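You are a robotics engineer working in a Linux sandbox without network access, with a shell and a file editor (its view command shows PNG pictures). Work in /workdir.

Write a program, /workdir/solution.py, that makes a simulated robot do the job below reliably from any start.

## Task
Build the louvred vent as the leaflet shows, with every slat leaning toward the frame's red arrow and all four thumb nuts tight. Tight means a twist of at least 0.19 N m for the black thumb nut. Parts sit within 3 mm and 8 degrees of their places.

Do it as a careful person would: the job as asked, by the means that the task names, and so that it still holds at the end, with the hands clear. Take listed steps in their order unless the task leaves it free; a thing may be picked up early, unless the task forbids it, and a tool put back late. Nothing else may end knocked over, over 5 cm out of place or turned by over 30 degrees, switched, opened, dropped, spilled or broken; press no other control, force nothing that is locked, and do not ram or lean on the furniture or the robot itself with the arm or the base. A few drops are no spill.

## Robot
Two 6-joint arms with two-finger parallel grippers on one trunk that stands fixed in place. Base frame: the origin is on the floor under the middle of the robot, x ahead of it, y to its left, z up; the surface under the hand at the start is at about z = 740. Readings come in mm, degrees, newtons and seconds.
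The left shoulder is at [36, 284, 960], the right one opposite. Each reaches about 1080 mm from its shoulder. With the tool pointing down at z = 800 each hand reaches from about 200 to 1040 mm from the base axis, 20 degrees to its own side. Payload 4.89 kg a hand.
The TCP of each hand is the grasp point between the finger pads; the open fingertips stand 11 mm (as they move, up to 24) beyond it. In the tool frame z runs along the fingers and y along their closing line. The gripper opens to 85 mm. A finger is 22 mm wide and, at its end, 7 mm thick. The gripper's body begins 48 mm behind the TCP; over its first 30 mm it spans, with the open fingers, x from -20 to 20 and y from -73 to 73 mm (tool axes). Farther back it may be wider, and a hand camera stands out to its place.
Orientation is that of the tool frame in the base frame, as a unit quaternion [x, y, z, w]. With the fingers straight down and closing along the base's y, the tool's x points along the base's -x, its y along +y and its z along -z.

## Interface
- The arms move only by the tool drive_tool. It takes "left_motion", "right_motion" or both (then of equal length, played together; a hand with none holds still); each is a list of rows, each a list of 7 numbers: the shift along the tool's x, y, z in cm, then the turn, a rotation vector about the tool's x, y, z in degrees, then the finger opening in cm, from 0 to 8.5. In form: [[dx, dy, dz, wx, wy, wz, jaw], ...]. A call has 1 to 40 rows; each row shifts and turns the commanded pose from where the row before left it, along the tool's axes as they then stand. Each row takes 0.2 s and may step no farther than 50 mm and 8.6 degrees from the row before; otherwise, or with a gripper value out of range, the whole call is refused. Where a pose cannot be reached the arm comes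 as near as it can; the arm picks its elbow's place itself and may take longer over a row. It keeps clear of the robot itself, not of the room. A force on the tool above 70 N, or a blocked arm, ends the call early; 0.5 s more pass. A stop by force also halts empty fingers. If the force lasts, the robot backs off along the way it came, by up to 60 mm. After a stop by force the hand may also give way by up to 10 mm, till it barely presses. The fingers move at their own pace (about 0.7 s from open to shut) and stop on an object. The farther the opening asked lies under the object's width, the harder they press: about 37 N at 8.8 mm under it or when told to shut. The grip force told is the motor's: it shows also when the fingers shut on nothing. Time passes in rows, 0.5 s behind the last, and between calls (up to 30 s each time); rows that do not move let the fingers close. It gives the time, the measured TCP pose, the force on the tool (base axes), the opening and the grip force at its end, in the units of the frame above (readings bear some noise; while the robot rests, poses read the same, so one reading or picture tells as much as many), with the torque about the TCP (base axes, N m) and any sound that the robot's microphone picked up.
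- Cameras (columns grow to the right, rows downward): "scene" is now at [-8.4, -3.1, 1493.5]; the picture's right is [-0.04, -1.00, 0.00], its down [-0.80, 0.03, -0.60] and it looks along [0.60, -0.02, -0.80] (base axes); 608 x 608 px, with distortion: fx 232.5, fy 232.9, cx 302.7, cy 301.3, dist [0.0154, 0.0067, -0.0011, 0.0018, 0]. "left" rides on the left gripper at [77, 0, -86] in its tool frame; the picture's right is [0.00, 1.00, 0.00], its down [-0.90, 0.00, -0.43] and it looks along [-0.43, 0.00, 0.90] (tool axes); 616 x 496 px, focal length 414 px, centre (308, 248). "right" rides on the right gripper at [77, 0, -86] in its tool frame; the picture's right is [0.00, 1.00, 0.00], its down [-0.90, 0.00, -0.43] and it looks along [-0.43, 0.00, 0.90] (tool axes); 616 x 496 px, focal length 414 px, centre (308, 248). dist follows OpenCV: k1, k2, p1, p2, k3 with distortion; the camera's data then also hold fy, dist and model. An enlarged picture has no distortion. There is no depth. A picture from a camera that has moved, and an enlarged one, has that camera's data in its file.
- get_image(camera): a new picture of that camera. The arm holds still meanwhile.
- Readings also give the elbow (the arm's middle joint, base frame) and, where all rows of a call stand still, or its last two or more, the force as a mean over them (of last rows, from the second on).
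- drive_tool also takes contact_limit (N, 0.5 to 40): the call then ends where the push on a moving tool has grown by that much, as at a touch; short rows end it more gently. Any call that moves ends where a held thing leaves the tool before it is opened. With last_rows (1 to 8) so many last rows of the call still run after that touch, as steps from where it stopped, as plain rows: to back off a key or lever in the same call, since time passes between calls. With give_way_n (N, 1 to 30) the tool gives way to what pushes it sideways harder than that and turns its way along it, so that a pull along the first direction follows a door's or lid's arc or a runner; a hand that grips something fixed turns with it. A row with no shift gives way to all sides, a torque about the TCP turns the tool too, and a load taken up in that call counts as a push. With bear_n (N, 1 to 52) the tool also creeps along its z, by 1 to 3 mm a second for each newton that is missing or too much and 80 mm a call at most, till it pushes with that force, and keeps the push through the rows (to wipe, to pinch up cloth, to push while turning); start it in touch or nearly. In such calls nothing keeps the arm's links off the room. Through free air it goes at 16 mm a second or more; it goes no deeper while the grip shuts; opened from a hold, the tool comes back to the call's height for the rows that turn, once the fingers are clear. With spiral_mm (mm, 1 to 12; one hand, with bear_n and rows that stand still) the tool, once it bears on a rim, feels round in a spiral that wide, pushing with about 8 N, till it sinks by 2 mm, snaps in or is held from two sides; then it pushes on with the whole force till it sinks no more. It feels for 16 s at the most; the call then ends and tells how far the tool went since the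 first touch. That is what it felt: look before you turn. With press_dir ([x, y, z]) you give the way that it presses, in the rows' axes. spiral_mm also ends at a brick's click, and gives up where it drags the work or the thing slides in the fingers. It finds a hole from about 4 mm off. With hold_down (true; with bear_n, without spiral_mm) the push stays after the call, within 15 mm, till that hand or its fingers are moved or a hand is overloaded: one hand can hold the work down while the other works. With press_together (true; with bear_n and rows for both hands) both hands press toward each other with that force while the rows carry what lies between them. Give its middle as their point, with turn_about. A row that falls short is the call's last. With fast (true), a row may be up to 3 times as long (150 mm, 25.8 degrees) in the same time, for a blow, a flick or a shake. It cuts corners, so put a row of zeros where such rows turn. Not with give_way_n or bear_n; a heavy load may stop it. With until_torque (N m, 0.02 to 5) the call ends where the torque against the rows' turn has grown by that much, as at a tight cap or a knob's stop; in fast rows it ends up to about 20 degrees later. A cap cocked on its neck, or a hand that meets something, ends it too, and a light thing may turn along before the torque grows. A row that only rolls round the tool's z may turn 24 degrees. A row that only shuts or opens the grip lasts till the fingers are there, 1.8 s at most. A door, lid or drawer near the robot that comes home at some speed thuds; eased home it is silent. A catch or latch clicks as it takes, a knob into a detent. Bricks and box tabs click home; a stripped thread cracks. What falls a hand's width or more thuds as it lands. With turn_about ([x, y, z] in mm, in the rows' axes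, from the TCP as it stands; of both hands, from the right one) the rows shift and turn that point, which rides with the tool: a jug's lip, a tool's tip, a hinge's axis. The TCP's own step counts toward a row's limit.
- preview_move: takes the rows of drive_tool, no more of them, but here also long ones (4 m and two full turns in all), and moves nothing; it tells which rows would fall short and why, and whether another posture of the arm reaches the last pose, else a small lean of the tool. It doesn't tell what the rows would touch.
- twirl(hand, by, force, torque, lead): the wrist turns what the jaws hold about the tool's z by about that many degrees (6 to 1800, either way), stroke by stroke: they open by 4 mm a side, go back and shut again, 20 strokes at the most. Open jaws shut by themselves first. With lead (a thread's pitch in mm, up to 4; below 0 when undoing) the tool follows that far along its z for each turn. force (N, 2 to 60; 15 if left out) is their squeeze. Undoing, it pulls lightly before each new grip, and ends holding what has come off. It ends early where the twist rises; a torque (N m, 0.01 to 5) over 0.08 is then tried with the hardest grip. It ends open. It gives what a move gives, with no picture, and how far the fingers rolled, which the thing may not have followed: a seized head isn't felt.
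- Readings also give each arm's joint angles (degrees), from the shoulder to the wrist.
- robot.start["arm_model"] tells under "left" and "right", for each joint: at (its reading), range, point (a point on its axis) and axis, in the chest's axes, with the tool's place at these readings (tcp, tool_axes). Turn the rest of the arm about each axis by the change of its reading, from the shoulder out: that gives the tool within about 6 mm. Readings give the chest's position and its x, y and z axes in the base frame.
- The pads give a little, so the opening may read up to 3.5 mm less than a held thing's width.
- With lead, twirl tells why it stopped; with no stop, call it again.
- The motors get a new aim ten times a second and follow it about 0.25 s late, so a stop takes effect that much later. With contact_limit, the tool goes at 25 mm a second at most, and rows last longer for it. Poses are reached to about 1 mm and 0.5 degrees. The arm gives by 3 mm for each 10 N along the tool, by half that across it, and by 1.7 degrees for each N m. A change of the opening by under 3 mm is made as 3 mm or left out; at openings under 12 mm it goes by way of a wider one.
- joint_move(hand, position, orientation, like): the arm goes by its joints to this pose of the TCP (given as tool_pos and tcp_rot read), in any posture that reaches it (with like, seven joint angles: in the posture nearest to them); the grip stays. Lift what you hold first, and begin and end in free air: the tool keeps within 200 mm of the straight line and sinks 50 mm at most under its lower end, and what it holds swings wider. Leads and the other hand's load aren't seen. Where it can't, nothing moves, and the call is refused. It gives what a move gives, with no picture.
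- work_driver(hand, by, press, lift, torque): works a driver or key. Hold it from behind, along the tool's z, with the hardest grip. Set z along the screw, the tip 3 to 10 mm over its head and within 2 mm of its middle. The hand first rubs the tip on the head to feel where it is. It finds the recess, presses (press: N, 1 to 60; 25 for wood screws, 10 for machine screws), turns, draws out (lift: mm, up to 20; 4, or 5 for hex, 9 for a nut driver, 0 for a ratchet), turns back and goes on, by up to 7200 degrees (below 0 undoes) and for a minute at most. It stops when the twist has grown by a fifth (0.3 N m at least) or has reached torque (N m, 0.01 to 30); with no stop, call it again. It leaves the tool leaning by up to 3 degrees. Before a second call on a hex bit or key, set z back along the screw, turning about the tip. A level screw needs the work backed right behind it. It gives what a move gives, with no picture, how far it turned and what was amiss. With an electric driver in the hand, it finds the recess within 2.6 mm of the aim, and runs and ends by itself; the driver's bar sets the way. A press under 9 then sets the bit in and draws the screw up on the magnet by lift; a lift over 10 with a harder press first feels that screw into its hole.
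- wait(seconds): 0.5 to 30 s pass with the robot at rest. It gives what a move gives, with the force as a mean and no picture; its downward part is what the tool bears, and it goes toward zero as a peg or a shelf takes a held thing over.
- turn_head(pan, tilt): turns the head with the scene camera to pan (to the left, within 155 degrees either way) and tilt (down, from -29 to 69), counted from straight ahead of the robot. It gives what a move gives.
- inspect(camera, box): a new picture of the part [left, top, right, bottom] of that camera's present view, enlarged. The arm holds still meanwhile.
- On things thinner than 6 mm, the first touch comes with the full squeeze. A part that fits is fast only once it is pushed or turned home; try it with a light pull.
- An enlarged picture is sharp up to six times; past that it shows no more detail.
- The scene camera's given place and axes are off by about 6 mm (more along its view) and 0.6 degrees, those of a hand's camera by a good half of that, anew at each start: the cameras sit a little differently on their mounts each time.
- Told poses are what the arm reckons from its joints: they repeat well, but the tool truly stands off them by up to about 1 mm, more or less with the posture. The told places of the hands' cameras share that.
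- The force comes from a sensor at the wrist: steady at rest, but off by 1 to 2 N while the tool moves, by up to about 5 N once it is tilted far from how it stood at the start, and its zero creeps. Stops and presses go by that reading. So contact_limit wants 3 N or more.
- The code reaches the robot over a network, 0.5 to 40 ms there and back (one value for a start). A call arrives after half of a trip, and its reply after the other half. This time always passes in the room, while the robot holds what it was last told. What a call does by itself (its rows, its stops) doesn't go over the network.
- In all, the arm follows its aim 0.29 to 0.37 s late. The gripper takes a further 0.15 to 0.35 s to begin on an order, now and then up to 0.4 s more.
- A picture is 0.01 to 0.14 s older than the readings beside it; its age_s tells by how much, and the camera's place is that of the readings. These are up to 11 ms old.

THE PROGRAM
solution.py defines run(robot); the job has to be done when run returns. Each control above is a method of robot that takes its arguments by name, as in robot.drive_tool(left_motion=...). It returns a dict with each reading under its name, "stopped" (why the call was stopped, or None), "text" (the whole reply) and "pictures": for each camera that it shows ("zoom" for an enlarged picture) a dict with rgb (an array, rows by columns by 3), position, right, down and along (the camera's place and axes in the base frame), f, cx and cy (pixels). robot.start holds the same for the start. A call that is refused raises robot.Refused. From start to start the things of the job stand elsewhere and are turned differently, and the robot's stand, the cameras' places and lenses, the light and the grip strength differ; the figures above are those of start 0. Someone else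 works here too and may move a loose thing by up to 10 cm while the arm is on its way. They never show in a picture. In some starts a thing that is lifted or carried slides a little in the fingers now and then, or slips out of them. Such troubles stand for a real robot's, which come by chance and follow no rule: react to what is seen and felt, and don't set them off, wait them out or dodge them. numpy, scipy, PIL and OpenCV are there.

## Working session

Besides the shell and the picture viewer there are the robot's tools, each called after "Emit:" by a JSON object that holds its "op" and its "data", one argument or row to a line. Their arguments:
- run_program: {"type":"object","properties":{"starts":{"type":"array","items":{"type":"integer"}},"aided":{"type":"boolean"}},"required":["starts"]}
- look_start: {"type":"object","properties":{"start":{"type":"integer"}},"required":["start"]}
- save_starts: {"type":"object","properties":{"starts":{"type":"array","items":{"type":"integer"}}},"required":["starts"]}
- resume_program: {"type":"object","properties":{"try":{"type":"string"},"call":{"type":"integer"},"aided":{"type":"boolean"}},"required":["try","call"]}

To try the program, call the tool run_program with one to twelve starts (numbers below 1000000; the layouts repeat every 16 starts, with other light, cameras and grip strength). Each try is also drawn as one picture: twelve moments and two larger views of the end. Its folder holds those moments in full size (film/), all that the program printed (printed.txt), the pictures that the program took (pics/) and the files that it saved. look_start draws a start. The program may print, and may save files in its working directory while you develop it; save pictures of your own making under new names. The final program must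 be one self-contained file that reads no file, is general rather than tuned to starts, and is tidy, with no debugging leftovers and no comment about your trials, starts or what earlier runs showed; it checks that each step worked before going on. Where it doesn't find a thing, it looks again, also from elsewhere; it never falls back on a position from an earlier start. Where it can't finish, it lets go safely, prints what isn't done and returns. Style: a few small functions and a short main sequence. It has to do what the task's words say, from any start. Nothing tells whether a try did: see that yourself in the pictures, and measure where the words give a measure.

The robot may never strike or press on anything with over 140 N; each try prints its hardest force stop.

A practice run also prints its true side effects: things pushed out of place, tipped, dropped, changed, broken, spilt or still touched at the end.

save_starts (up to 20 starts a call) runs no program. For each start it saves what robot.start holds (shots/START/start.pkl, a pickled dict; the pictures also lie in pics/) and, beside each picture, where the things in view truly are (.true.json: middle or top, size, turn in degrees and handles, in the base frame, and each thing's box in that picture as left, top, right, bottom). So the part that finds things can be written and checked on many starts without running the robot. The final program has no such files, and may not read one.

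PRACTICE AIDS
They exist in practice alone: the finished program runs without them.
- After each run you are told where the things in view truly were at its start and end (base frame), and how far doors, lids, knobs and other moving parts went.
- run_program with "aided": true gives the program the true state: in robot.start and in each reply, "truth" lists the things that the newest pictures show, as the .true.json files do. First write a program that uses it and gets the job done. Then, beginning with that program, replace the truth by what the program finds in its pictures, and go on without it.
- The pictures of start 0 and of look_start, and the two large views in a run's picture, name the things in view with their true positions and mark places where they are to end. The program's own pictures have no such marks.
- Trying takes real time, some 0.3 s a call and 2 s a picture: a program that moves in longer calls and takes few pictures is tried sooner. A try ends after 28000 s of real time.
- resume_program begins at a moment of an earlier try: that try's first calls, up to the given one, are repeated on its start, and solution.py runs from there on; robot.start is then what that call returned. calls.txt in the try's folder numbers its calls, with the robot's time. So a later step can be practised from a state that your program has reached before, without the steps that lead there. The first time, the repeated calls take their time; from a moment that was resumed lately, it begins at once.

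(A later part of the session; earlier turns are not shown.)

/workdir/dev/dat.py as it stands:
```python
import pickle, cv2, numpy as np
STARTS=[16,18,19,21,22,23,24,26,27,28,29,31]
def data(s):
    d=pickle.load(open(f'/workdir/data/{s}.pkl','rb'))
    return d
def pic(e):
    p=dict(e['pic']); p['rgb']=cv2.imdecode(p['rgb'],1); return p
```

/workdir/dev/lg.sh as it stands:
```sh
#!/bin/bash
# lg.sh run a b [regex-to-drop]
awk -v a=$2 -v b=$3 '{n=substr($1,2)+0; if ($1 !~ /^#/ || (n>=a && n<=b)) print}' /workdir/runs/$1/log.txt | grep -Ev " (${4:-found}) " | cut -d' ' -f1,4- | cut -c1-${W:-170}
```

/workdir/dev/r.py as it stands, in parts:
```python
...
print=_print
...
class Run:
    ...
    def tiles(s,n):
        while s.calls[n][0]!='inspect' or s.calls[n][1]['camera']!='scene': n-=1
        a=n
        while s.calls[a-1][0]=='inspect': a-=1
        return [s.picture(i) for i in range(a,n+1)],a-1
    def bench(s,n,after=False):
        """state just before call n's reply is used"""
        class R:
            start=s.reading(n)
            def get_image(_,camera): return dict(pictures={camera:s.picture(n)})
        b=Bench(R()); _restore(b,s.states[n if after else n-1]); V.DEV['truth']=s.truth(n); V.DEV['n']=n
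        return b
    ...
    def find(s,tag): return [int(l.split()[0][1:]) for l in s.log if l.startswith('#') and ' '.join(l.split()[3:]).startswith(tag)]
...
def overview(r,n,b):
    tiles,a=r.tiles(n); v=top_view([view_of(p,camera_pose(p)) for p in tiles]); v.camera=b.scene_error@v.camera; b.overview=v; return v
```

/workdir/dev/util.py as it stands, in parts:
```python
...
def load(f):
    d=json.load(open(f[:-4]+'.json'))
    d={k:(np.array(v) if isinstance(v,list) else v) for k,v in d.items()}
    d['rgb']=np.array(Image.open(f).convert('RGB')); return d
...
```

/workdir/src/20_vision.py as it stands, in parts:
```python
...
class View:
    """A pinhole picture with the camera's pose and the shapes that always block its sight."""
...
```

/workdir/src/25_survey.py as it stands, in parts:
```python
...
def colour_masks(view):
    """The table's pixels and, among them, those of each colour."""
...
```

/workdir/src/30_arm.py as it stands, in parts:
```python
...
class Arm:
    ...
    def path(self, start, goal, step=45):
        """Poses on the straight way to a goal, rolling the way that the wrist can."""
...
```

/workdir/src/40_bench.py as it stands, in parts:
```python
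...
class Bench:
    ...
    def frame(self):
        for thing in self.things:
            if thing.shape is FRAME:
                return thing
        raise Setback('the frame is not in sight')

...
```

View /workdir/tmp/a.png

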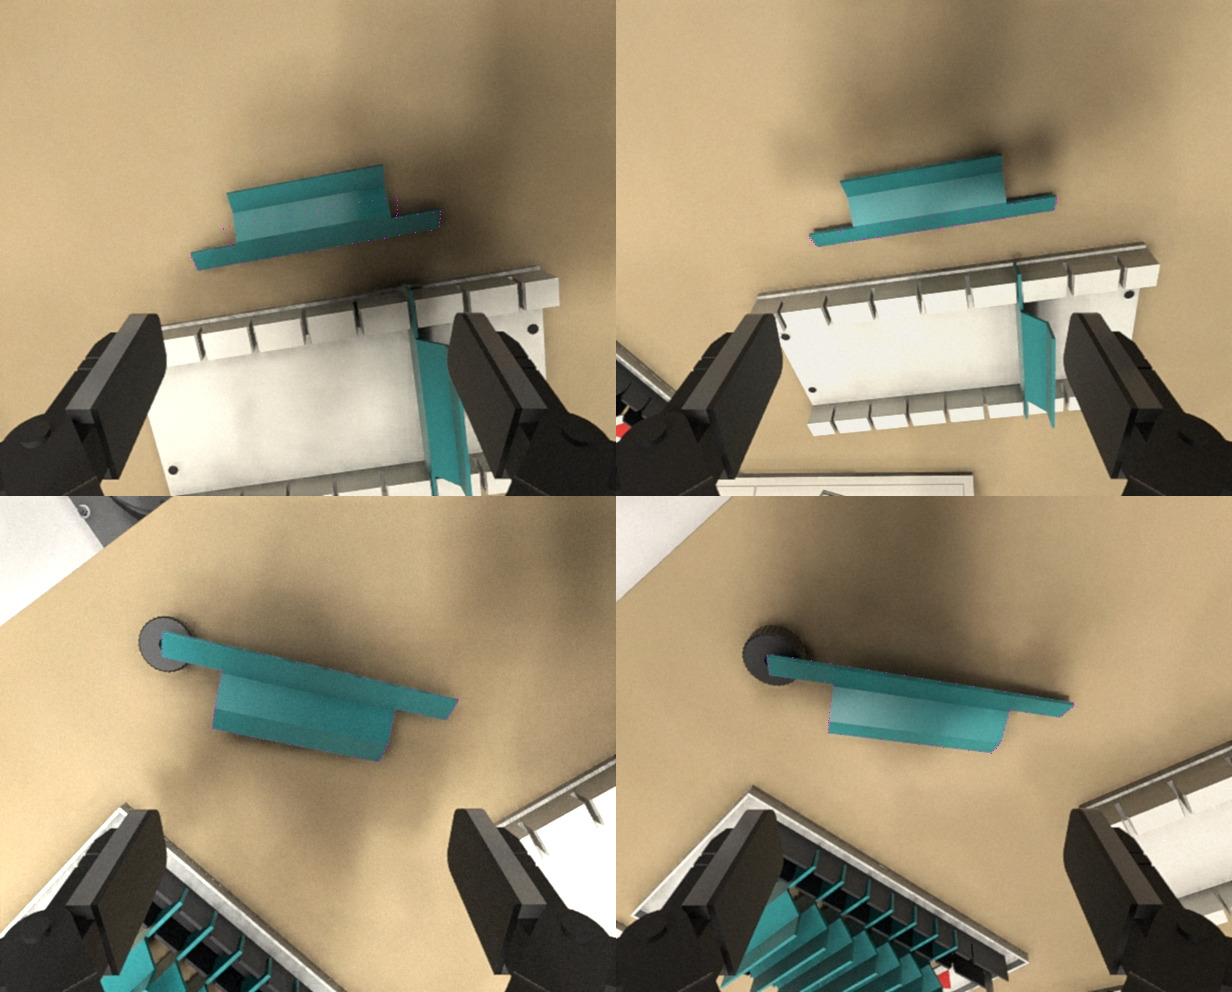

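```bash
cd /workdir && export OMP_NUM_THREADS=1; cat dev/r.py dev/t26.py; python - <<'E'
import cv2
im=cv2.imread('runs/021_start51/v0041_survey.jpg'); print(im.shape); cv2.imwrite('tmp/a.png', im[150:900,50:1450])
E
```

```text
from v import *
import v as V, json
exec(compile(open('/workdir/dev/hooks.py').read(),'hooks','exec'),V.__dict__)
from v import *
from v import _restore,_fmt,_truth_pose,_print
print=_print
V.DEV['dir']='/workdir/tmp'
class Run:
    def __init__(s,name):
        s.dir=glob.glob(f'/workdir/runs/{name}')[0]; s.calls=pickle.load(open(s.dir+'/calls.pkl','rb'))
        s.states=pickle.load(open(s.dir+'/states.pkl','rb')) if os.path.exists(s.dir+'/states.pkl') else {}
        files=sorted(glob.glob(s.dir+'/pics/*.png'),key=lambda f:int(os.path.basename(f).split('_')[0])); files=[f for f in files if not os.path.basename(f).startswith('000_')]
        idx=[i for i,c in enumerate(s.calls) if i and isinstance(c[2],dict) and c[2]['pictures']]
        s.files=dict(zip(idx,files[-len(idx):])) if len(idx)<=len(files) else dict(zip(idx,files))
        s.log=open(s.dir+'/log.txt').read().split('\n')
    def picture(s,n):
        p=dict(list(s.calls[n][2]['pictures'].values())[0]); p['rgb']=cv2.imread(s.files[n])[...,::-1].copy(); return p
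    def reading(s,n):
        while not(isinstance(s.calls[n][2],dict) and 'left_tool_pos' in s.calls[n][2]): n-=1
        return s.calls[n][2]
    def truth(s,n): return s.calls[n][2].get('truth',[])
    def tiles(s,n):
        while s.calls[n][0]!='inspect' or s.calls[n][1]['camera']!='scene': n-=1
        a=n
        while s.calls[a-1][0]=='inspect': a-=1
        return [s.picture(i) for i in range(a,n+1)],a-1
    def bench(s,n,after=False):
        """state just before call n's reply is used"""
        class R:
            start=s.reading(n)
            def get_image(_,camera): return dict(pictures={camera:s.picture(n)})
        b=Bench(R()); _restore(b,s.states[n if after else n-1]); V.DEV['truth']=s.truth(n); V.DEV['n']=n
        return b
    def view(s,n):
        b=s.bench(n); arm=b.arms[s.calls[n][1]['camera']=='right']; return b,arm,arm.view()
    def find(s,tag): return [int(l.split()[0][1:]) for l in s.log if l.startswith('#') and ' '.join(l.split()[3:]).startswith(tag)]
def matches(view,items,others,scale=2,reach=2):
    """overlay: green = on an edge, red = not"""
    im=cv2.resize(view.rgb.clip(0,255).astype('u1'),None,fx=scale,fy=scale,interpolation=cv2.INTER_CUBIC); stats=[]
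    for shape,pose in items:
        for tint,pts,out in outline(view,shape,pose,[o for o in others if shape is items[0][0] or o[0] is not shape]):
            px=view.pixels(apply(inv(view.camera)@pose,pts)); off,sure=edges(view,tint,px,out,reach); m=sure*np.exp(-.5*off**2/1.2**2)
            stats.append('%s/%s %d %.2f'%(shape.name,tint,len(m),m.mean()))
            for (u,v),k in zip((px+.5)*scale-.5,m): cv2.circle(im,(int(round(u)),int(round(v))),1,(int(255*(1-k)),int(255*k),0),-1)
    return Image.fromarray(im),stats
def overview(r,n,b):
    tiles,a=r.tiles(n); v=top_view([view_of(p,camera_pose(p)) for p in tiles]); v.camera=b.scene_error@v.camera; b.overview=v; return v
from r import *
for a in sys.argv[1:]:
    s,n=a.split(':'); n=int(n); r=Run(s); b=r.bench(n); tiles,_=r.tiles(n); V.DEV['truth']=r.truth(_)
    V.overlook=lambda b:top_view([view_of(p,camera_pose(p)) for p in tiles]); V.DEBUG=len(sys.argv)==2
    t=time.process_time(); survey(b); print('%.1fs'%(time.process_time()-t))
(900, 1560, 3)
```

View /workdir/tmp/a.png

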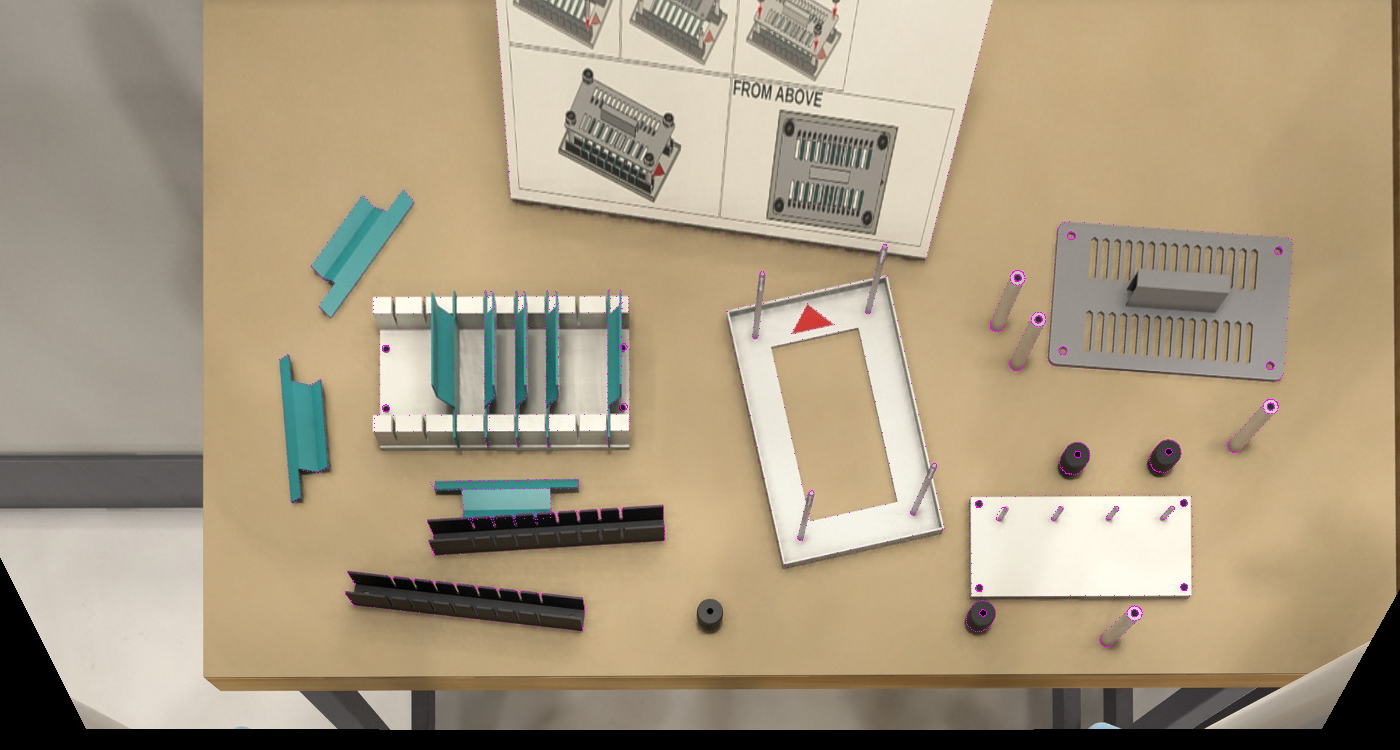

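```bash
cd /workdir/dev && export OMP_NUM_THREADS=1; python t26.py 021_start51:41 2>&1 | cut -c1-150 | grep -v -E "found (sleeve|comb|leaf|frame|guard|pin|rack)"; cd ..; for d in runs/021_*; do grep -m1 " survey " $d/log.txt | cut -d' ' -f10-; done; cat dev/t9.py dev/v.py dev/collect.py
```

```text
#41 0s c2 overview frame 0.85
#41 0s c2 PRINT     guard 22119 [ 752.87 -502.62  739.99] 0.89 22119
#41 0s c2 PRINT     guard 10555 [683.79 168.32 740.  ] 0.22 10579
#41 0s c3 PRINT     pin plate 21483 [ 504.59 -409.8   740.  ] 0.82 21483
#41 0s c3 PRINT     pin plate 12311 [672.93 172.49 740.  ] 0.21 11553
#41 0s c4 PRINT     rack 12311 [676.39 165.   740.  ] 0.71 15771
#41 0s c4 PRINT     comb 5551 [520.04 121.89 750.  ] 0.72 5551
#41 0s c5 PRINT     comb 5352 [449.69 202.61 750.  ] 0.92 5352
#41 0s c5 PRINT     slat 4823 [812.97 315.91 743.4 ] 0.93 4823
#41 0s c6 PRINT     slat 4105 [630.07 366.4  743.4 ] 0.92 4105
#41 0s c6 PRINT     slat 3080 [551.79 161.94 769.  ] 0.79 1656
#41 0s c6 PRINT     slat 2310 [678.49 219.3  769.  ] 0.63 2310
#41 0s c7 PRINT     slat 1424 [556.35 163.92 743.4 ] 0.92 1424
#41 0s c7 PRINT     slat 1379 [676.42  53.3  769.  ] 0.83 1379
#41 0s c8 PRINT     slat 1210 [675.68 113.92 769.  ] 0.85 1210
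#41 0s c8 PRINT     slat 1147 [675.73 144.22 769.  ] 0.84 1147
#41 0s c9 PRINT     slat 1072 [676.26 174.67 769.  ] 0.81 1072
#41 0s c9 PRINT     nut 547 [ 432.13 -307.41  748.  ] 0.70 547
#41 0s c9 PRINT     nut 522 [ 589.95 -490.7   748.  ] 0.69 522
#41 0s c9 PRINT     nut 512 [ 588.05 -401.12  748.  ] 0.68 512
#41 0s c9 PRINT     nut 404 [ 741.   -120.19  748.  ] 0.31 118
#41 0s c9 PRINT     nut 254 [ 727.48 -508.45  750.6 ] 0.27 125
#41 0s c10 PRINT     sleeve 32 [789.65 353.34 747.  ] 0.25 33
#41 0s c10 PRINT     sleeve 30 [ 478.13 -191.96  763.  ] 0.23 15
#41 0s c10 PRINT     sleeve 28 [ 413.63 -437.88  763.  ] 0.87 28
#41 0s c10 PRINT     sleeve 27 [ 731.9  -329.31  763.  ] 0.84 27
#41 0s c10 PRINT     sleeve 26 [ 608.3  -567.13  763.  ] 0.86 32
#41 0s c10 PRINT     sleeve 25 [ 692.33 -348.86  763.  ] 0.84 45
#41 0s c11 PRINT     sleeve 24 [ 798.65 -594.99  747.  ] 0.36 44
#41 0s c11 PRINT     sleeve 23 [ 755.7  -575.32  763.  ] 0.27 26
#41 0s c11 PRINT     sleeve 21 [ 791.41 -216.98  747.  ] 0.53 21
#41 0s c11 PRINT     sleeve 20 [ 686.39 -526.11  763.  ] 0.43 41
#41 0s c11 PRINT     sleeve 16 [ 687.38 -515.3   763.  ] 0.41 16
#41 0s c11 PRINT     sleeve 16 [ 647.09 -566.88  763.  ] 0.30 18
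#41 0s c12 PRINT     sleeve 15 [ 804.24 -504.08  747.  ] 0.34 70
#41 0s c12 PRINT     sleeve 15 [ 753.64 -499.41  763.  ] 0.34 28
#41 0s c12 PRINT     sleeve 15 [ 751.55 -520.95  763.  ] 0.35 31
#41 0s c12 survey leaflet:1 frame:1 guard:1 pin plate:1 rack:1 comb:2 slat:8 nut:3 sleeve:4
#41 0s c12 found slat [813.  315.9 743.4] yaw 54.0 tilt 65.5 pitch -0.1 m0.93 (true [-1.  -0.9  0.6] y54 t66)
#41 0s c12 found slat [556.3 163.9 743.4] yaw -179.4 tilt 64.7 pitch -0.1 m0.92 (true [-1.3 -0.9  0.6] y-179 t66)
#41 0s c12 found slat [630.1 366.4 743.4] yaw -85.3 tilt 65.7 pitch -0.2 m0.92 (true [-2.1 -1.4  0.6] y-85 t66)
#41 0s c12 found slat [675.7 113.9 769. ] yaw -90.4 tilt 1.0 pitch 0.0 m0.85 (true [-0.7 -0.9 -0. ] y-90 t3)
#41 0s c12 found slat [675.7 144.2 769. ] yaw -90.3 tilt 0.3 pitch 0.1 m0.84 (true [-0.7 -1.2 -0. ] y-90 t3)
#41 0s c12 found slat [676.4  53.3 769. ] yaw -90.5 tilt 3.1 pitch -0.0 m0.83 (true [-1.4 -0.3 -0. ] y-90 t3)
#41 0s c12 found slat [676.3 174.7 769. ] yaw -90.2 tilt -1.1 pitch -0.0 m0.81 (true [-1.3 -1.7 -0. ] y-90 t3)
#41 0s c12 found slat [551.8 161.9 769. ] yaw -179.4 tilt 12.6 pitch -0.1 m0.79 (true [  3.2   1.1 -25. ] y-179 t66)
#41 0s c12 found nut [ 432.1 -307.4  748. ] yaw 0.4 tilt 0.0 pitch 0.0 m0.70
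#41 0s c12 found nut [ 590.  -490.7  748. ] yaw 0.0 tilt 0.0 pitch 0.0 m0.69
#41 0s c12 found nut [ 588.  -401.1  748. ] yaw 0.2 tilt 0.0 pitch 0.0 m0.68
11.5s
rack:1 comb:2 slat:8 nut:4 sleeve:4
rack:1 comb:2 slat:8 nut:4 sleeve:4
rack:1 comb:2 slat:8 nut:3 sleeve:4
rack:1 comb:2 slat:8 nut:4 sleeve:4
rack:1 comb:2 slat:8 nut:4 sleeve:4
rack:1 comb:2 slat:8 nut:4 sleeve:4
rack:1 comb:2 slat:8 nut:4 sleeve:4
rack:1 comb:2 slat:8 nut:4 sleeve:4
rack:1 comb:2 slat:8 nut:4 sleeve:4
rack:1 comb:2 slat:8 nut:4 sleeve:4
rack:1 comb:2 slat:8 nut:4 sleeve:4
rack:1 comb:2 slat:8 nut:4 sleeve:4
from r import *
TT=pickle.load(open('tmp/tops.pkl','rb')); F=pickle.load(open('tmp/frames.pkl','rb'))
S=[int(a) for a in sys.argv[1:]] or list(TT); V.DEBUG=len(S)==1
for s in S:
    rgb,cam,f,c,truth=TT[s]; v=View(rgb,cam,f,c)
    t=time.time(); things=[]; search(v,things,[LEAFLET,FRAME]); fr=things[-1]; assert fr.shape is FRAME
    v.camera=F[s]@inv(fr.pose)@cam; fr.pose=F[s]; things=[fr]
    search(v,things); print(s,len(things),'%.1fs'%(time.time()-t),' '.join('%s %.2f'%(k.name,min([t.match for t in things if t.shape is k] or [0])) for k in COUNTS))
    T=[tpose(t) for t in truth]
    for th in things:
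        c=[(norm(P[:3,3]-th.pose[:3,3]),norm(turn_of(inv(P)@th.pose)) if k is SLAT else np.degrees(np.arccos(min(1,abs(P[:3,2]@th.pose[:3,2]))))) for k,P in T if k is th.shape]
        e=np.array(min(c)) if c else None
        if len(S)==1 or (e is not None and (e[0]>4 or e[1]>6)) or (th.shape in(NUT,COMB) and th.pose[2,2]<.9): print('  ',desc(*th),'%.2f'%th.match,e)
    draw(v,things,1).save(f'tmp/top{s}.png')
    pickle.dump([(t.shape.name,t.pose) for t in things],open(f'tmp/found{s}.pkl','wb'))
import sys,glob,time,os
sys.path.insert(0,'/workdir'); sys.path.insert(0,'/workdir/dev')
for f in sorted(glob.glob('/workdir/src/*.py')): exec(compile(open(f).read(),f,'exec'))
from dat import *
from mont import mont
from PIL import Image
np.set_printoptions(precision=2, suppress=True, linewidth=170)
KIND={'frame':FRAME,'comb':COMB,'slat':SLAT,'guard':GUARD,'sleeve':SLEEVE,'nut':NUT}
def tpose(t):
    n=t['name'].split()[-1]
    P=shift(*t['centre'])@turn(z=t['yaw'])@turn(y=t['tilt'])
    if n in('frame','guard'): P[2,3]=t['foot_top_z'][0]
    if n in('comb','guard'): P=P@turn(z=90)
    return KIND[n],P
def campose(p):
    C=np.eye(4); C[:3,:3]=np.array([p['right'],p['down'],p['along']]).T; C[:3,3]=p['position']
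    u,_,vt=np.linalg.svd(C[:3,:3]); C[:3,:3]=u@vt; return C
def hview(e,mount=MOUNT):
    p=pic(e); tool=campose(p)@inv(MOUNT); tool[:3,3]=e['pose'][:3,3]; w=e['width']
    v=View(p['rgb'],tool@mount,p['f'],(p['cx']-.5,p['cy']-.5),[(pads_shape(w),tool),(hand_shape(w),tool)]); v.tool=tool; v.width=w
    return v
def draw(view,items,scale=2,crop=None,others=()):
    im=cv2.resize(view.rgb.clip(0,255).astype('u1'),None,fx=scale,fy=scale,interpolation=cv2.INTER_CUBIC); allp=[]
    for shape,pose in items:
        for tint,pts,out in outline(view,shape,pose,others):
            px=view.pixels(apply(inv(view.camera)@pose,pts)); allp.append(px)
            for u,v in (px+.5)*scale-.5: cv2.circle(im,(int(round(u)),int(round(v))),0 if scale<3 else 1,(255,0,255),-1)
    if crop is not None and allp:
        a=np.vstack(allp); c=(a.min(0)+a.max(0))/2*scale
        im=cv2.getRectSubPix(im,(crop,crop) if np.isscalar(crop) else crop,(int(c[0])+.5,int(c[1])+.5))
    return Image.fromarray(im)

def nudged(pose,step):
    m=turn(*step[3:])@pose; m[:3,3]=pose[:3,3]+step[:3]; return m
def desc(shape,P):
    r=inv(level(P))@P
    return '%-7s %s yaw %6.1f tilt %6.1f pitch %5.1f'%(shape.name,P[:3,3].round(1),turn_of(level(P))[2],np.degrees(np.arctan2(r[0,2],r[2,2])),np.degrees(np.arcsin(r[2,1])))
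import numpy as np, cv2, pickle
from scipy.spatial.transform import Rotation
np.set_printoptions(precision=2, suppress=True, linewidth=170)
def shift(x=0,y=0,z=0):
    T=np.eye(4); T[:3,3]=x,y,z; return T
def turn(x=0,y=0,z=0):
    T=np.eye(4); T[:3,:3]=Rotation.from_rotvec([x,y,z],degrees=True).as_matrix(); return T
def rotvec(T): return Rotation.from_matrix(T[:3,:3]).as_rotvec(degrees=True)
inv=np.linalg.inv; norm=np.linalg.norm
DOWN=turn(y=180)
def tip(w): return np.sqrt(57.5**2-(w/2-5.7)**2)-33.2
def wrap(a): return (a+180)%360-180
def lean_yaw(T):
    ax=np.cross([0,0,-1.],T[:3,2]); s=norm(ax)
    lean=ax/max(s,1e-9)*np.degrees(np.arctan2(s,-T[2,2]))
    return lean, rotvec(turn(*-lean)@T@DOWN)[2]
MOUNT=shift(76.8,0,-86.2)@turn(y=-25.5)@turn(z=90)
class Arm:
    def __init__(s,robot,side):
        s.robot=robot; s.side=side; s.sign=1 if side=='left' else -1; s.read(robot.start); s.jaw=min(85,s.width)
    def read(s,r):
        s.r=r; h=s.side
        s.pose=shift(*r[h+'_tool_pos']); s.pose[:3,:3]=Rotation.from_quat(r[h+'_tcp_rot']).as_matrix()
        s.force=np.array(r[h+'_force']); s.torque=np.array(r[h+'_wrist_torque']); s.width=r[h+'_grip_width']; s.q=np.array(r[h+'_joint angles']); s.gf=r[h+'_grasp_force']
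        return r
    def posture(s,T):
        w=T[:3,3]-242*T[:3,2]-[60,420*s.sign,960]
        az=np.arctan2(w[1],w[0])+s.sign*np.arcsin(min(1,134/np.hypot(*w[:2])))
        n=np.array([-np.sin(az),np.cos(az),0]); a=np.cross(T[:3,2],n); bend=norm(a); a/=bend
        return norm(w+134*s.sign*n-100*a), np.degrees(np.arctan2(-T[:3,1]@a,-T[:3,0]@a)), np.degrees(az), bend
    def reaches(s,T):
        d,roll,az,bend=s.posture(T); return 200<d<808 and abs(roll)<168 and bend>.3
    def drive(s,rows,**k):
        return s.read(s.robot.drive_tool(**{s.side+'_motion':[[float(x) for x in r] for r in rows]},**k))
    def path(s,A,B,step):
        (l0,y0),(l1,y1)=lean_yaw(A),lean_yaw(B)
        a,b=s.posture(A),s.posture(B); guess=b[1]+b[2]-a[1]-a[2]
        dy=guess+wrap(y1-y0-guess)
        n=int(np.ceil(max(1e-6,norm(B[:3,3]-A[:3,3])/step,(abs(dy)+norm(l1-l0))/8.4)))
        return [shift(*(A[:3,3]*(1-t)+B[:3,3]*t))@turn(*(l0+t*(l1-l0)))@turn(z=y0+t*dy)@DOWN for t in np.arange(1,n+1)/n]
    def move(s,*goals,step=40,jaw=None,**k):
        if jaw is not None: s.jaw=jaw
        P=[s.pose]
        for g in goals: P+=s.path(P[-1],g,step)
        rows=[[*(D[:3,3]/10),*rotvec(D),s.jaw/10] for D in (inv(a)@b for a,b in zip(P,P[1:]))]
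        for i in range(0,len(rows),40):
            r=s.drive(rows[i:i+40],**k)
            if r['stopped']: break
        return r
    def settle(s,T):
        for i in range(3):
            d=T[:3,3]-s.pose[:3,3]; w=rotvec(T@inv(s.pose))
            d=np.round(d)*(abs(d)>.6); w=np.round(w*2)/2*(abs(w)>.33)
            if not d.any() and not w.any(): break
            R=s.pose[:3,:3].T; s.drive([[*(R@d/10),*(R@w),s.jaw/10]])
    def grip(s,jaw,n=1):
        s.jaw=jaw; return s.drive([[0,0,0,0,0,0,jaw/10]]*n)
    def pic(s): return s.robot.get_image(camera=s.side)['pictures'][s.side]
    def show(s,tag=''):
        extra={k:v for k,v in s.r.items() if not k.startswith(('left','right','chest','head','text','time','pict','stopped','truth'))}
        print(tag,s.side[0],'p',s.pose[:3,3],'F',s.force,'T',s.torque,'w',s.width,'gf',s.gf,'t',s.r['time_s'],s.r['stopped'] or '',extra or '')
def scene_zoom(robot,pt,half=50):
    p=robot.start['pictures']['scene']; d=np.array(pt)-p['position']
    u=p['cx']+p['f']*(d@p['right'])/(d@p['along']); v=p['cy']+p['f']*(d@p['down'])/(d@p['along'])
    return robot.inspect(camera='scene',box=[int(u-half),int(v-half),int(u+half),int(v+half)])
def run(robot):
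    L=Arm(robot,'left'); R=Arm(robot,'right'); log=[]; things={}
    def note(r,tag,A=None,t=None):
        p=list(r['pictures'].values())[0]
        for x in r['truth']: things.setdefault((x['name'],round(x['centre'][0]/3),round(x['centre'][1]/3)),x)
        p=dict(p); p['rgb']=cv2.imencode('.png',p['rgb'])[1]
        log.append(dict(tag=tag,pic=p,thing=t,side=A and A.side,pose=A and A.pose.copy(),width=A and A.width))
    def snap(A,tag,t=None): note(robot.get_image(camera=A.side),tag,A,t)
    park=lambda A: A.move(shift(480,580*A.sign,1060)@DOWN,step=49)
    park(L); park(R); robot.turn_head(pan=-3,tilt=47)
    r=robot.get_image(camera='scene'); note(r,'scene'); p=r['pictures']['scene']
    for y in (400,130,-150,-450):
        d=np.array([700,y,750])-p['position']; z=d@p['along']; h=260*p['f']/z
        u=p['cx']+p['f']*(d@p['right'])/z; v=p['cy']+p['f']*(d@p['down'])/z
        note(robot.inspect(camera='scene',box=[int(u-h),int(v-h),int(u+h),int(v+h)]),'zoom')
    def view(A,c,d,yaw):
        az=np.arctan2(c[1]-420*A.sign,c[0]-60)
        for lean in range(0,41,8):
            T=shift(*c)@turn(lean*np.sin(az),-lean*np.cos(az))@turn(z=yaw)@DOWN@turn(y=-25.5+6)@shift(z=-d)@turn(y=-6)@turn(z=90)@inv(MOUNT)
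            if A.reaches(T): return T
    T=list(things.values()); F=[t for t in T if 'frame' in t['name']][0]
    for A in (L,R):
        for d,yaw,jaw in [(330,0,85),(330,60*A.sign,20),(330,-60*A.sign,50)]:
            V=view(A,[*F['centre'][:2],745],d,yaw)
            if V is not None: A.move(V,step=49,jaw=jaw); snap(A,'cal',F)
        for t in sorted(T,key=lambda t:t['centre'][1]):
            c=t['centre']
            if t is F or (c[1]>0)!=(A is L): continue
            n=t['name'].split()[-1]; yaw={'slat':t['yaw']+90,'comb':t['yaw'],'guard':t['yaw']}.get(n,40); yaw=(yaw+90)%180-90
            for tag,d,y in [('far',300,0),('near',205,yaw)]:
                V=view(A,c,d,y)
                if V is not None: A.move(V,step=49,jaw=40); snap(A,tag,t)
        A.move(shift(z=100)@A.pose); park(A)
    pickle.dump(dict(log=log,things=list(things.values())),open('data.pkl','wb'))
```

```bash
cd /workdir/dev && export OMP_NUM_THREADS=1; cat > t27.py <<'E'
# collect first-survey overviews of all runs with the true start places
from r import *
out={}
for d in sorted(glob.glob('/workdir/runs/0[12][0-9]_*')):
    name=os.path.basename(d)
    if int(name[:3])<int(sys.argv[1]): continue
    try:
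        r=Run(name); n=r.find('survey')[0]; b=r.bench(n); v=overview(r,n,b)
    except Exception as e: print(name,'skip',repr(e)[:50]); continue
    out[name]=(v.rgb.astype('f2'),v.camera,v.focal,v.centre,b.frame.pose,r.truth(r.tiles(n)[1]))
pickle.dump(out,open('/workdir/tmp/tops2.pkl','wb')); print(list(out))
E
python t27.py 16; python - <<'E'
from r import *
T=pickle.load(open('/workdir/tmp/tops2.pkl','rb'))
rgb,cam,f,c,F,truth=T['021_start51']; v=View(rgb,cam,f,c); m=colour_masks(v)
print(v.rgb[745:785:4,760].astype(int).tolist()); print(v.rgb[755,744:778:4].astype(int).tolist())
for k in m: print(k,m[k][740:790,740:780].sum(),end='; ')
E
```

```text
019_start1 skip FileNotFoundError(2, 'No such file or directory')
020_start1 skip FileNotFoundError(2, 'No such file or directory')
['016_start0', '016_start10', '016_start11', '016_start12', '016_start2', '016_start5', '016_start7', '016_start8', '017_start11', '017_start19', '017_start5', '018_start1', '018_start4', '021_start48', '021_start50', '021_start51', '021_start54', '021_start55', '021_start56', '021_start57', '021_start58', '021_start60', '021_start61', '021_start62', '021_start63']
[[187, 163, 124], [98, 88, 73], [89, 86, 83], [87, 84, 81], [7, 5, 5], [93, 89, 85], [91, 88, 85], [59, 57, 55], [43, 36, 26], [60, 50, 37]]
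[[192, 168, 128], [159, 142, 113], [88, 87, 83], [89, 86, 83], [89, 86, 82], [87, 85, 81], [88, 85, 82], [177, 155, 120], [184, 160, 121]]
table 2000; speck 0; teal 0; red 0; plain 529; dark 208; white 0; grey 263; 
```

```bash
cd /workdir; for k in slat comb sleeve nut guard; do echo $k; echo -n " inspect "; cat runs/0{17,18,21}_*/log.txt | grep " inspect $k" | awk '{print $NF}' | sort -n | head -12 | tr '\n' ' '; echo; echo -n " last "; cat runs/0{17,18,21}_*/log.txt | grep " last look $k" | awk '{print $NF}' | sort -n | head -12 | tr '\n' ' '; echo; echo -n " seat "; cat runs/021_*/log.txt | grep " seat .* $k " | sed -E "s/.*\] ([0-9.]+) $k .*/\1/" | sort -n | head -12 | tr '\n' ' '; echo; done; echo hold; cat runs/021_*/log.txt | grep " hold " | grep -v PRINT | awk '{print $12}' | sort -n | head -20 | tr '\n' ' '; echo; echo frame;  cat runs/021_*/log.txt | grep -E "c[0-9]+ frame " | awk '{print $11}' | sort -n | head -20 | tr '\n' ' '; echo; grep -c spiral runs/021_*/log.txt | tr '\n' ' '; grep -h spiral runs/021_*/log.txt | cut -d' ' -f5 | tr '\n' ' '; echo;  grep -h "lowered" runs/021_*/log.txt | awk '$7>3||$7<-3{print $7}' | tr '\n' ' '; echo; grep -h "overview frame" runs/021_*/log.txt | awk '{print $NF}' | sort -n | head -12 | tr '\n' ' '; echo; W=150 dev/lg.sh 021_start56 300 345
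```

```text
slat
 inspect 0.47 0.59 0.60 0.62 0.62 0.62 0.63 0.63 0.64 0.64 0.64 0.65 
 last 0.36 0.63 0.69 0.71 0.73 0.73 0.73 0.74 0.74 0.75 0.76 0.76 
 seat 0.51 0.52 0.52 0.53 0.54 0.55 0.55 0.56 0.56 0.57 0.57 0.57 
comb
 inspect 0.56 0.61 0.62 0.62 0.62 0.63 0.63 0.65 0.65 0.69 0.71 0.71 
 last 0.59 0.76 0.78 0.80 0.80 0.81 0.81 0.81 0.82 0.82 0.83 0.83 
 seat 0.77 0.79 0.79 0.80 0.80 0.80 0.80 0.80 0.81 0.81 0.81 0.82 
sleeve
 inspect 0.62 0.67 0.70 0.71 0.72 0.73 0.73 0.74 0.75 0.75 0.76 0.76 
 last 0.70 0.71 0.71 0.73 0.74 0.75 0.75 0.75 0.76 0.76 0.77 0.77 
 seat 0.59 0.62 0.62 0.64 0.65 0.66 0.67 0.67 0.68 0.68 0.68 0.69 
nut
 inspect 0.75 0.77 0.78 0.78 0.78 0.79 0.79 0.80 0.80 0.81 0.81 0.81 
 last 0.59 0.63 0.64 0.65 0.68 0.72 0.73 0.76 0.77 0.78 0.78 0.79 
 seat 0.61 0.65 0.65 0.67 0.67 0.67 0.67 0.69 0.70 0.71 0.72 0.73 
guard
 inspect 0.84 0.86 0.86 0.88 0.88 0.89 0.90 0.90 0.90 0.91 0.91 0.91 
 last 0.85 0.86 0.87 0.88 0.88 0.90 0.90 0.90 0.90 0.91 0.91 0.91 
 seat 0.68 0.72 0.74 0.74 0.75 0.75 0.76 0.76 0.76 0.77 0.79 
hold
0.02 0.41 0.46 0.50 0.52 0.52 0.52 0.52 0.56 0.56 0.57 0.57 0.57 0.60 0.60 0.60 0.61 0.61 0.61 0.61 
frame
0.32 0.34 0.37 0.41 0.44 0.45 0.46 0.46 0.46 0.46 0.46 0.46 0.47 0.47 0.47 0.47 0.47 0.48 0.48 0.48 
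runs/021_start48/log.txt:1 runs/021_start50/log.txt:1 runs/021_start51/log.txt:2 runs/021_start54/log.txt:0 runs/021_start55/log.txt:2 runs/021_start56/log.txt:2 runs/021_start57/log.txt:0 runs/021_start58/log.txt:0 runs/021_start60/log.txt:2 runs/021_start61/log.txt:2 runs/021_start62/log.txt:2 runs/021_start63/log.txt:1 -1.07 0.45 -0.88 20.91 0.26 0.24 0.39 1.00 -0.01 -0.57 0.37 -0.94 -1.39 -1.94 -0.08 
45.13 43.05 47.02 47.21 13.95 -7.55 46.26 46.04 46.39 47.20 22.59 45.43 46.37 45.26 3.08 3.18 3.48 5.13 3.44 38.01 32.56 32.42 
0.55 0.56 0.57 0.59 0.59 0.59 0.59 0.60 0.60 0.61 0.61 0.61 
#303 inspect slat [614.1   0.7 744.9] yaw -0.1 tilt 65.3 pitch 0.1 (true [-0.1 -0.7 -0.9] y0 t66) 0.91
#303 plan 2.87 [slat [614.1   0.7 744.9] yaw -0.1 tilt 65.3 pitch 0.1 m0.79 (true [-0.1 -0.7 -0.9] y0 t66) right [60.   -6.15 10.11] [ 0.  0. -1.] [2 
#305 last look slat [614.1   0.8 745. ] yaw -0.1 tilt 65.3 pitch 0.1 (true [-0.1 -0.8 -1. ] y0 t66) 0.93
#308 at grip [-0.87 -0.4   0.04] [-0.9 -1.   2.6]
#309 gripped 2.1 [-0.4 -1.4  1.1]
#310 lifted 2.1 [ 0.  -0.9 -0.2] [ 0.16  0.01 -0.04]
#312 hold -0.0 0.0 1.8 -0.2 -0.0 0.0 0.63 0.67 TRUE [ 1.5 -0.7 -0.5] tilt 0 height 41
#312 frame 0.0 -0.1 0.0 0.0 -0.0 0.0 0.46 frame [ 794.1 -198.5  740.1] yaw -89.3 tilt 0.0 pitch -0.0 (true [-1.1 -0.5 -0.1] y-89 t0)
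#315 stopped [ 855.1 -271.1  787.2] [-0.6 -1.1  1.5] 2.1 the force on the tool changed
#316 lowered, short by 0.26 [-2.6 -1.2  8.3] [ 0.15 -0.08  0.  ]
#322 frame -0.1 -0.1 0.0 0.0 -0.0 -0.0 0.54 frame [ 794.1 -198.4  740.1] yaw -89.3 tilt 0.0 pitch -0.0 (true [-1.1 -0.6 -0.1] y-89 t0)
#322 seat [ 0.41 -1.32  2.16] [-0.1   2.47 -0.03] 0.78 slat [ 793.7 -278.5  770.2] yaw -89.3 tilt 2.5 pitch -0.1 (true [ 0.3 -0.5 -2.2] y-89 t3)
#322 PRINT Looking again: the slat does not sit in its place
#331 overview frame 0.65
#331 survey leaflet:1 frame:1 guard:1 pin plate:1 rack:1 comb:0 slat:1 nut:4 sleeve:4
#331 ===== slat [79.65  0.   28.  ]
#331 plan 5.42 [slat [ 793.6 -278.2  770.2] yaw -89.3 tilt 2.5 pitch -0.1 m0.79 (true [ 0.4 -0.8 -2.2] y-89 t3) right [ 0.03  6.15 33.11] [-0.  0. -1.
#335 inspect slat [ 794.1 -278.8  768.8] yaw -89.3 tilt 1.4 pitch 0.1 (true [-0.1 -0.2 -0.8] y-89 t3) 0.64
#335 plan 4.15 [slat [ 794.1 -278.8  768.8] yaw -89.3 tilt 1.4 pitch 0.1 m0.79 (true [-0.1 -0.2 -0.8] y-89 t3) right [-0.03  6.15 33.11] [-0.  0. -1.]
#337 last look slat [ 794.1 -278.5  769.6] yaw -89.2 tilt 3.2 pitch 0.1 (true [-0.1 -0.5 -1.6] y-89 t3) 0.79
#341 at grip [-0.   -1.14 -0.16] [-0.9 -1.1  1. ]
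#342 gripped 2.1 [-0.5 -0.2  1.5]
#343 lifted 2.1 [ 0.  -1.1  0.2] [ 0.15 -0.01 -0.04]
#345 hold -0.0 -0.0 -0.0 -0.1 -0.0 -0.2 0.72 0.72 TRUE [ 1.  -0.4  2.6] tilt 0 height 40
#345 frame 0.1 0.4 0.0 0.0 -0.0 0.0 0.47 frame [ 794.5 -198.5  740.1] yaw -89.3 tilt 0.0 pitch -0.0 (true [-1.5 -0.5 -0.1] y-89 t0)
```

```bash
cd /workdir; ls runs/021_start48 | grep -v '^v0'; for d in runs/021_*; do grep -B6 -A3 -E "short by (22.59|38.01|32.56|32.42|5.13|-7.55)" $d/log.txt | grep -E "=====|hold|lowered|spiral|seat|PRINT" | cut -d' ' -f1,4- | cut -c1-130 | sed "s/^/${d: -2} /"; done; cat runs/021_*/log.txt | grep -E "c[0-9]+ seat .* slat " | sed -E 's/.*seat \[([^]]*)\] \[([^]]*)\].*true \[([^]]*)\].*/\1 \2 \3/' | python -c "
import sys,numpy as np
a=np.array([l.split() for l in sys.stdin if len(l.split())==9],float); np.set_printoptions(precision=2,suppress=True); print(len(a)); print(a.mean(0)); print(a.std(0)); print(a.min(0)); print(a.max(0)); print(np.sort(np.linalg.norm(a[:,:3],axis=1))[-12:])"; grep -h twirl runs/021_start54/log.txt | cut -d' ' -f1,4- | cut -c1-110 | head -8
```

```text
calls.pkl
calls.txt
film
film.png
log.txt
pics
printed.txt
solution.py
states.pkl
51 #396 PRINT Looking again: there is no room to set the slat down
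51 #401 lowered, short by -7.55 [-0.5  0.5 -1.1] [-0.07 -0.08 -0.01]
51 #404 PRINT Not done: 1 x slat to put in place.
51 #404 PRINT Not done: 4 x sleeve to put in place.
51 #404 PRINT Not done: 1 x guard to put in place.
60 #82 hold -0.1 -0.1 -1.6 0.0 0.0 0.0 0.69 0.81 TRUE [ 1.  -0.5 -0.1] tilt 1 height 23
60 #86 lowered, short by 22.59 [ 0.4 -1.  -2.2] [ 0.13 -0.04  0.01]
60 #87 spiral -0.01 [-5.4 -4.5  6.9]
60 #93 seat [-0.06  0.23 -0.7 ] [-0.08  0.02  0.15] 0.81 comb [664.   21.5 751.3] yaw -83.7 tilt 0.0 pitch -0.1 (true [1.  0.5 0.7] y
61 #588 hold 0.7 0.1 0.0 0.0 0.2 -0.0 0.25 0.52 
61 #591 lowered, short by 5.13 [0.8 0.3 4.2] [-0.13  0.11  0.11]
61 #593 hold -0.0 0.0 -0.0 0.1 -0.0 -0.0 0.63 0.63 
62 #344 hold 0.0 -0.0 1.7 0.1 0.0 0.0 0.26 0.71 TRUE [-0.1 -0.3 -1.9] tilt 0 height 46
62 #348 lowered, short by 38.01 [-0.3  0.4 -0.2] [-0.06 -0.03  0.  ]
62 #349 spiral -1.39 [0.4 2.  4.9]
62 #355 seat [0.74 0.2  0.08] [-0.02 -0.09 -0.  ] 0.76 sleeve [ 700.4 -201.   767. ] yaw -120.9 tilt -0.1 pitch -0.0 (true [0.6 0.  0
62 #392 hold -0.0 -0.0 0.5 -0.0 -0.0 0.0 0.66 0.70 TRUE [-0.6  0.6 -1. ] tilt 1 height 47
62 #396 lowered, short by 32.56 [-0.6  0.6 -0.2] [-0.09 -0.08  0.01]
62 #397 spiral -1.94 [-1.2 -1.6  4.9]
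62 #403 seat [-0.32  0.03 -0.26] [-0.12 -0.    0.  ] 0.68 sleeve [807.6 -21.9 766.6] yaw -121.0 tilt -0.0 pitch -0.1 (true [ 0.4 -0.1
63 #344 hold 0.3 -0.0 0.0 0.3 -0.0 -0.0 0.80 0.80 TRUE [-0.3  0.5  0.5] tilt 0 height 46
63 #348 lowered, short by 32.42 [ 0.   0.1 -0.9] [-0.02  0.01  0.01]
63 #349 spiral -0.08 [ 1.  -2.4  5.5]
63 #355 seat [ 0.21 -0.19  0.58] [-0.05 -0.02 -0.  ] 0.69 sleeve [574.1  36.5 767.6] yaw -87.9 tilt -0.0 pitch -0.1 (true [-0.1  0.5 
300
[ 0.6   0.1   1.09  0.07  2.06 -0.    0.13 -0.13 -1.1 ]
[0.3  0.61 0.56 0.22 1.02 0.13 0.47 0.46 0.57]
[-0.6  -1.76 -0.32 -0.49 -1.79 -0.42 -1.3  -1.4  -4.4 ]
[1.31 1.65 4.38 0.69 4.24 0.41 2.3  1.1  0.3 ]
[2.31 2.31 2.4  2.41 2.41 2.42 2.43 2.51 2.55 2.56 2.76 4.42]
#620 twirl [ 659.8 -138.   823.1] 1050.00 None 38.5
#621 twirl [ 659.6 -137.2  822.4] 900.00 None 38.9
#622 twirl [ 659.8 -137.4  822. ] 229.00 the twist at the wrist rose to the torque asked for 37.1
#623 twirl [ 660.  -137.4  822. ] 0.00 the twist at the wrist rose to the torque asked for 36.4
#638 twirl [ 867.5 -153.7  823.7] 1050.00 None 38.9
#639 twirl [ 866.1 -153.7  821.4] 900.00 None 38.5
#640 twirl [ 867.2 -153.5  821.3] 229.00 the twist at the wrist rose to the torque asked for 38.2
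#641 twirl [ 867.2 -153.6  821.4] 0.00 the twist at the wrist rose to the torque asked for 36.0
```

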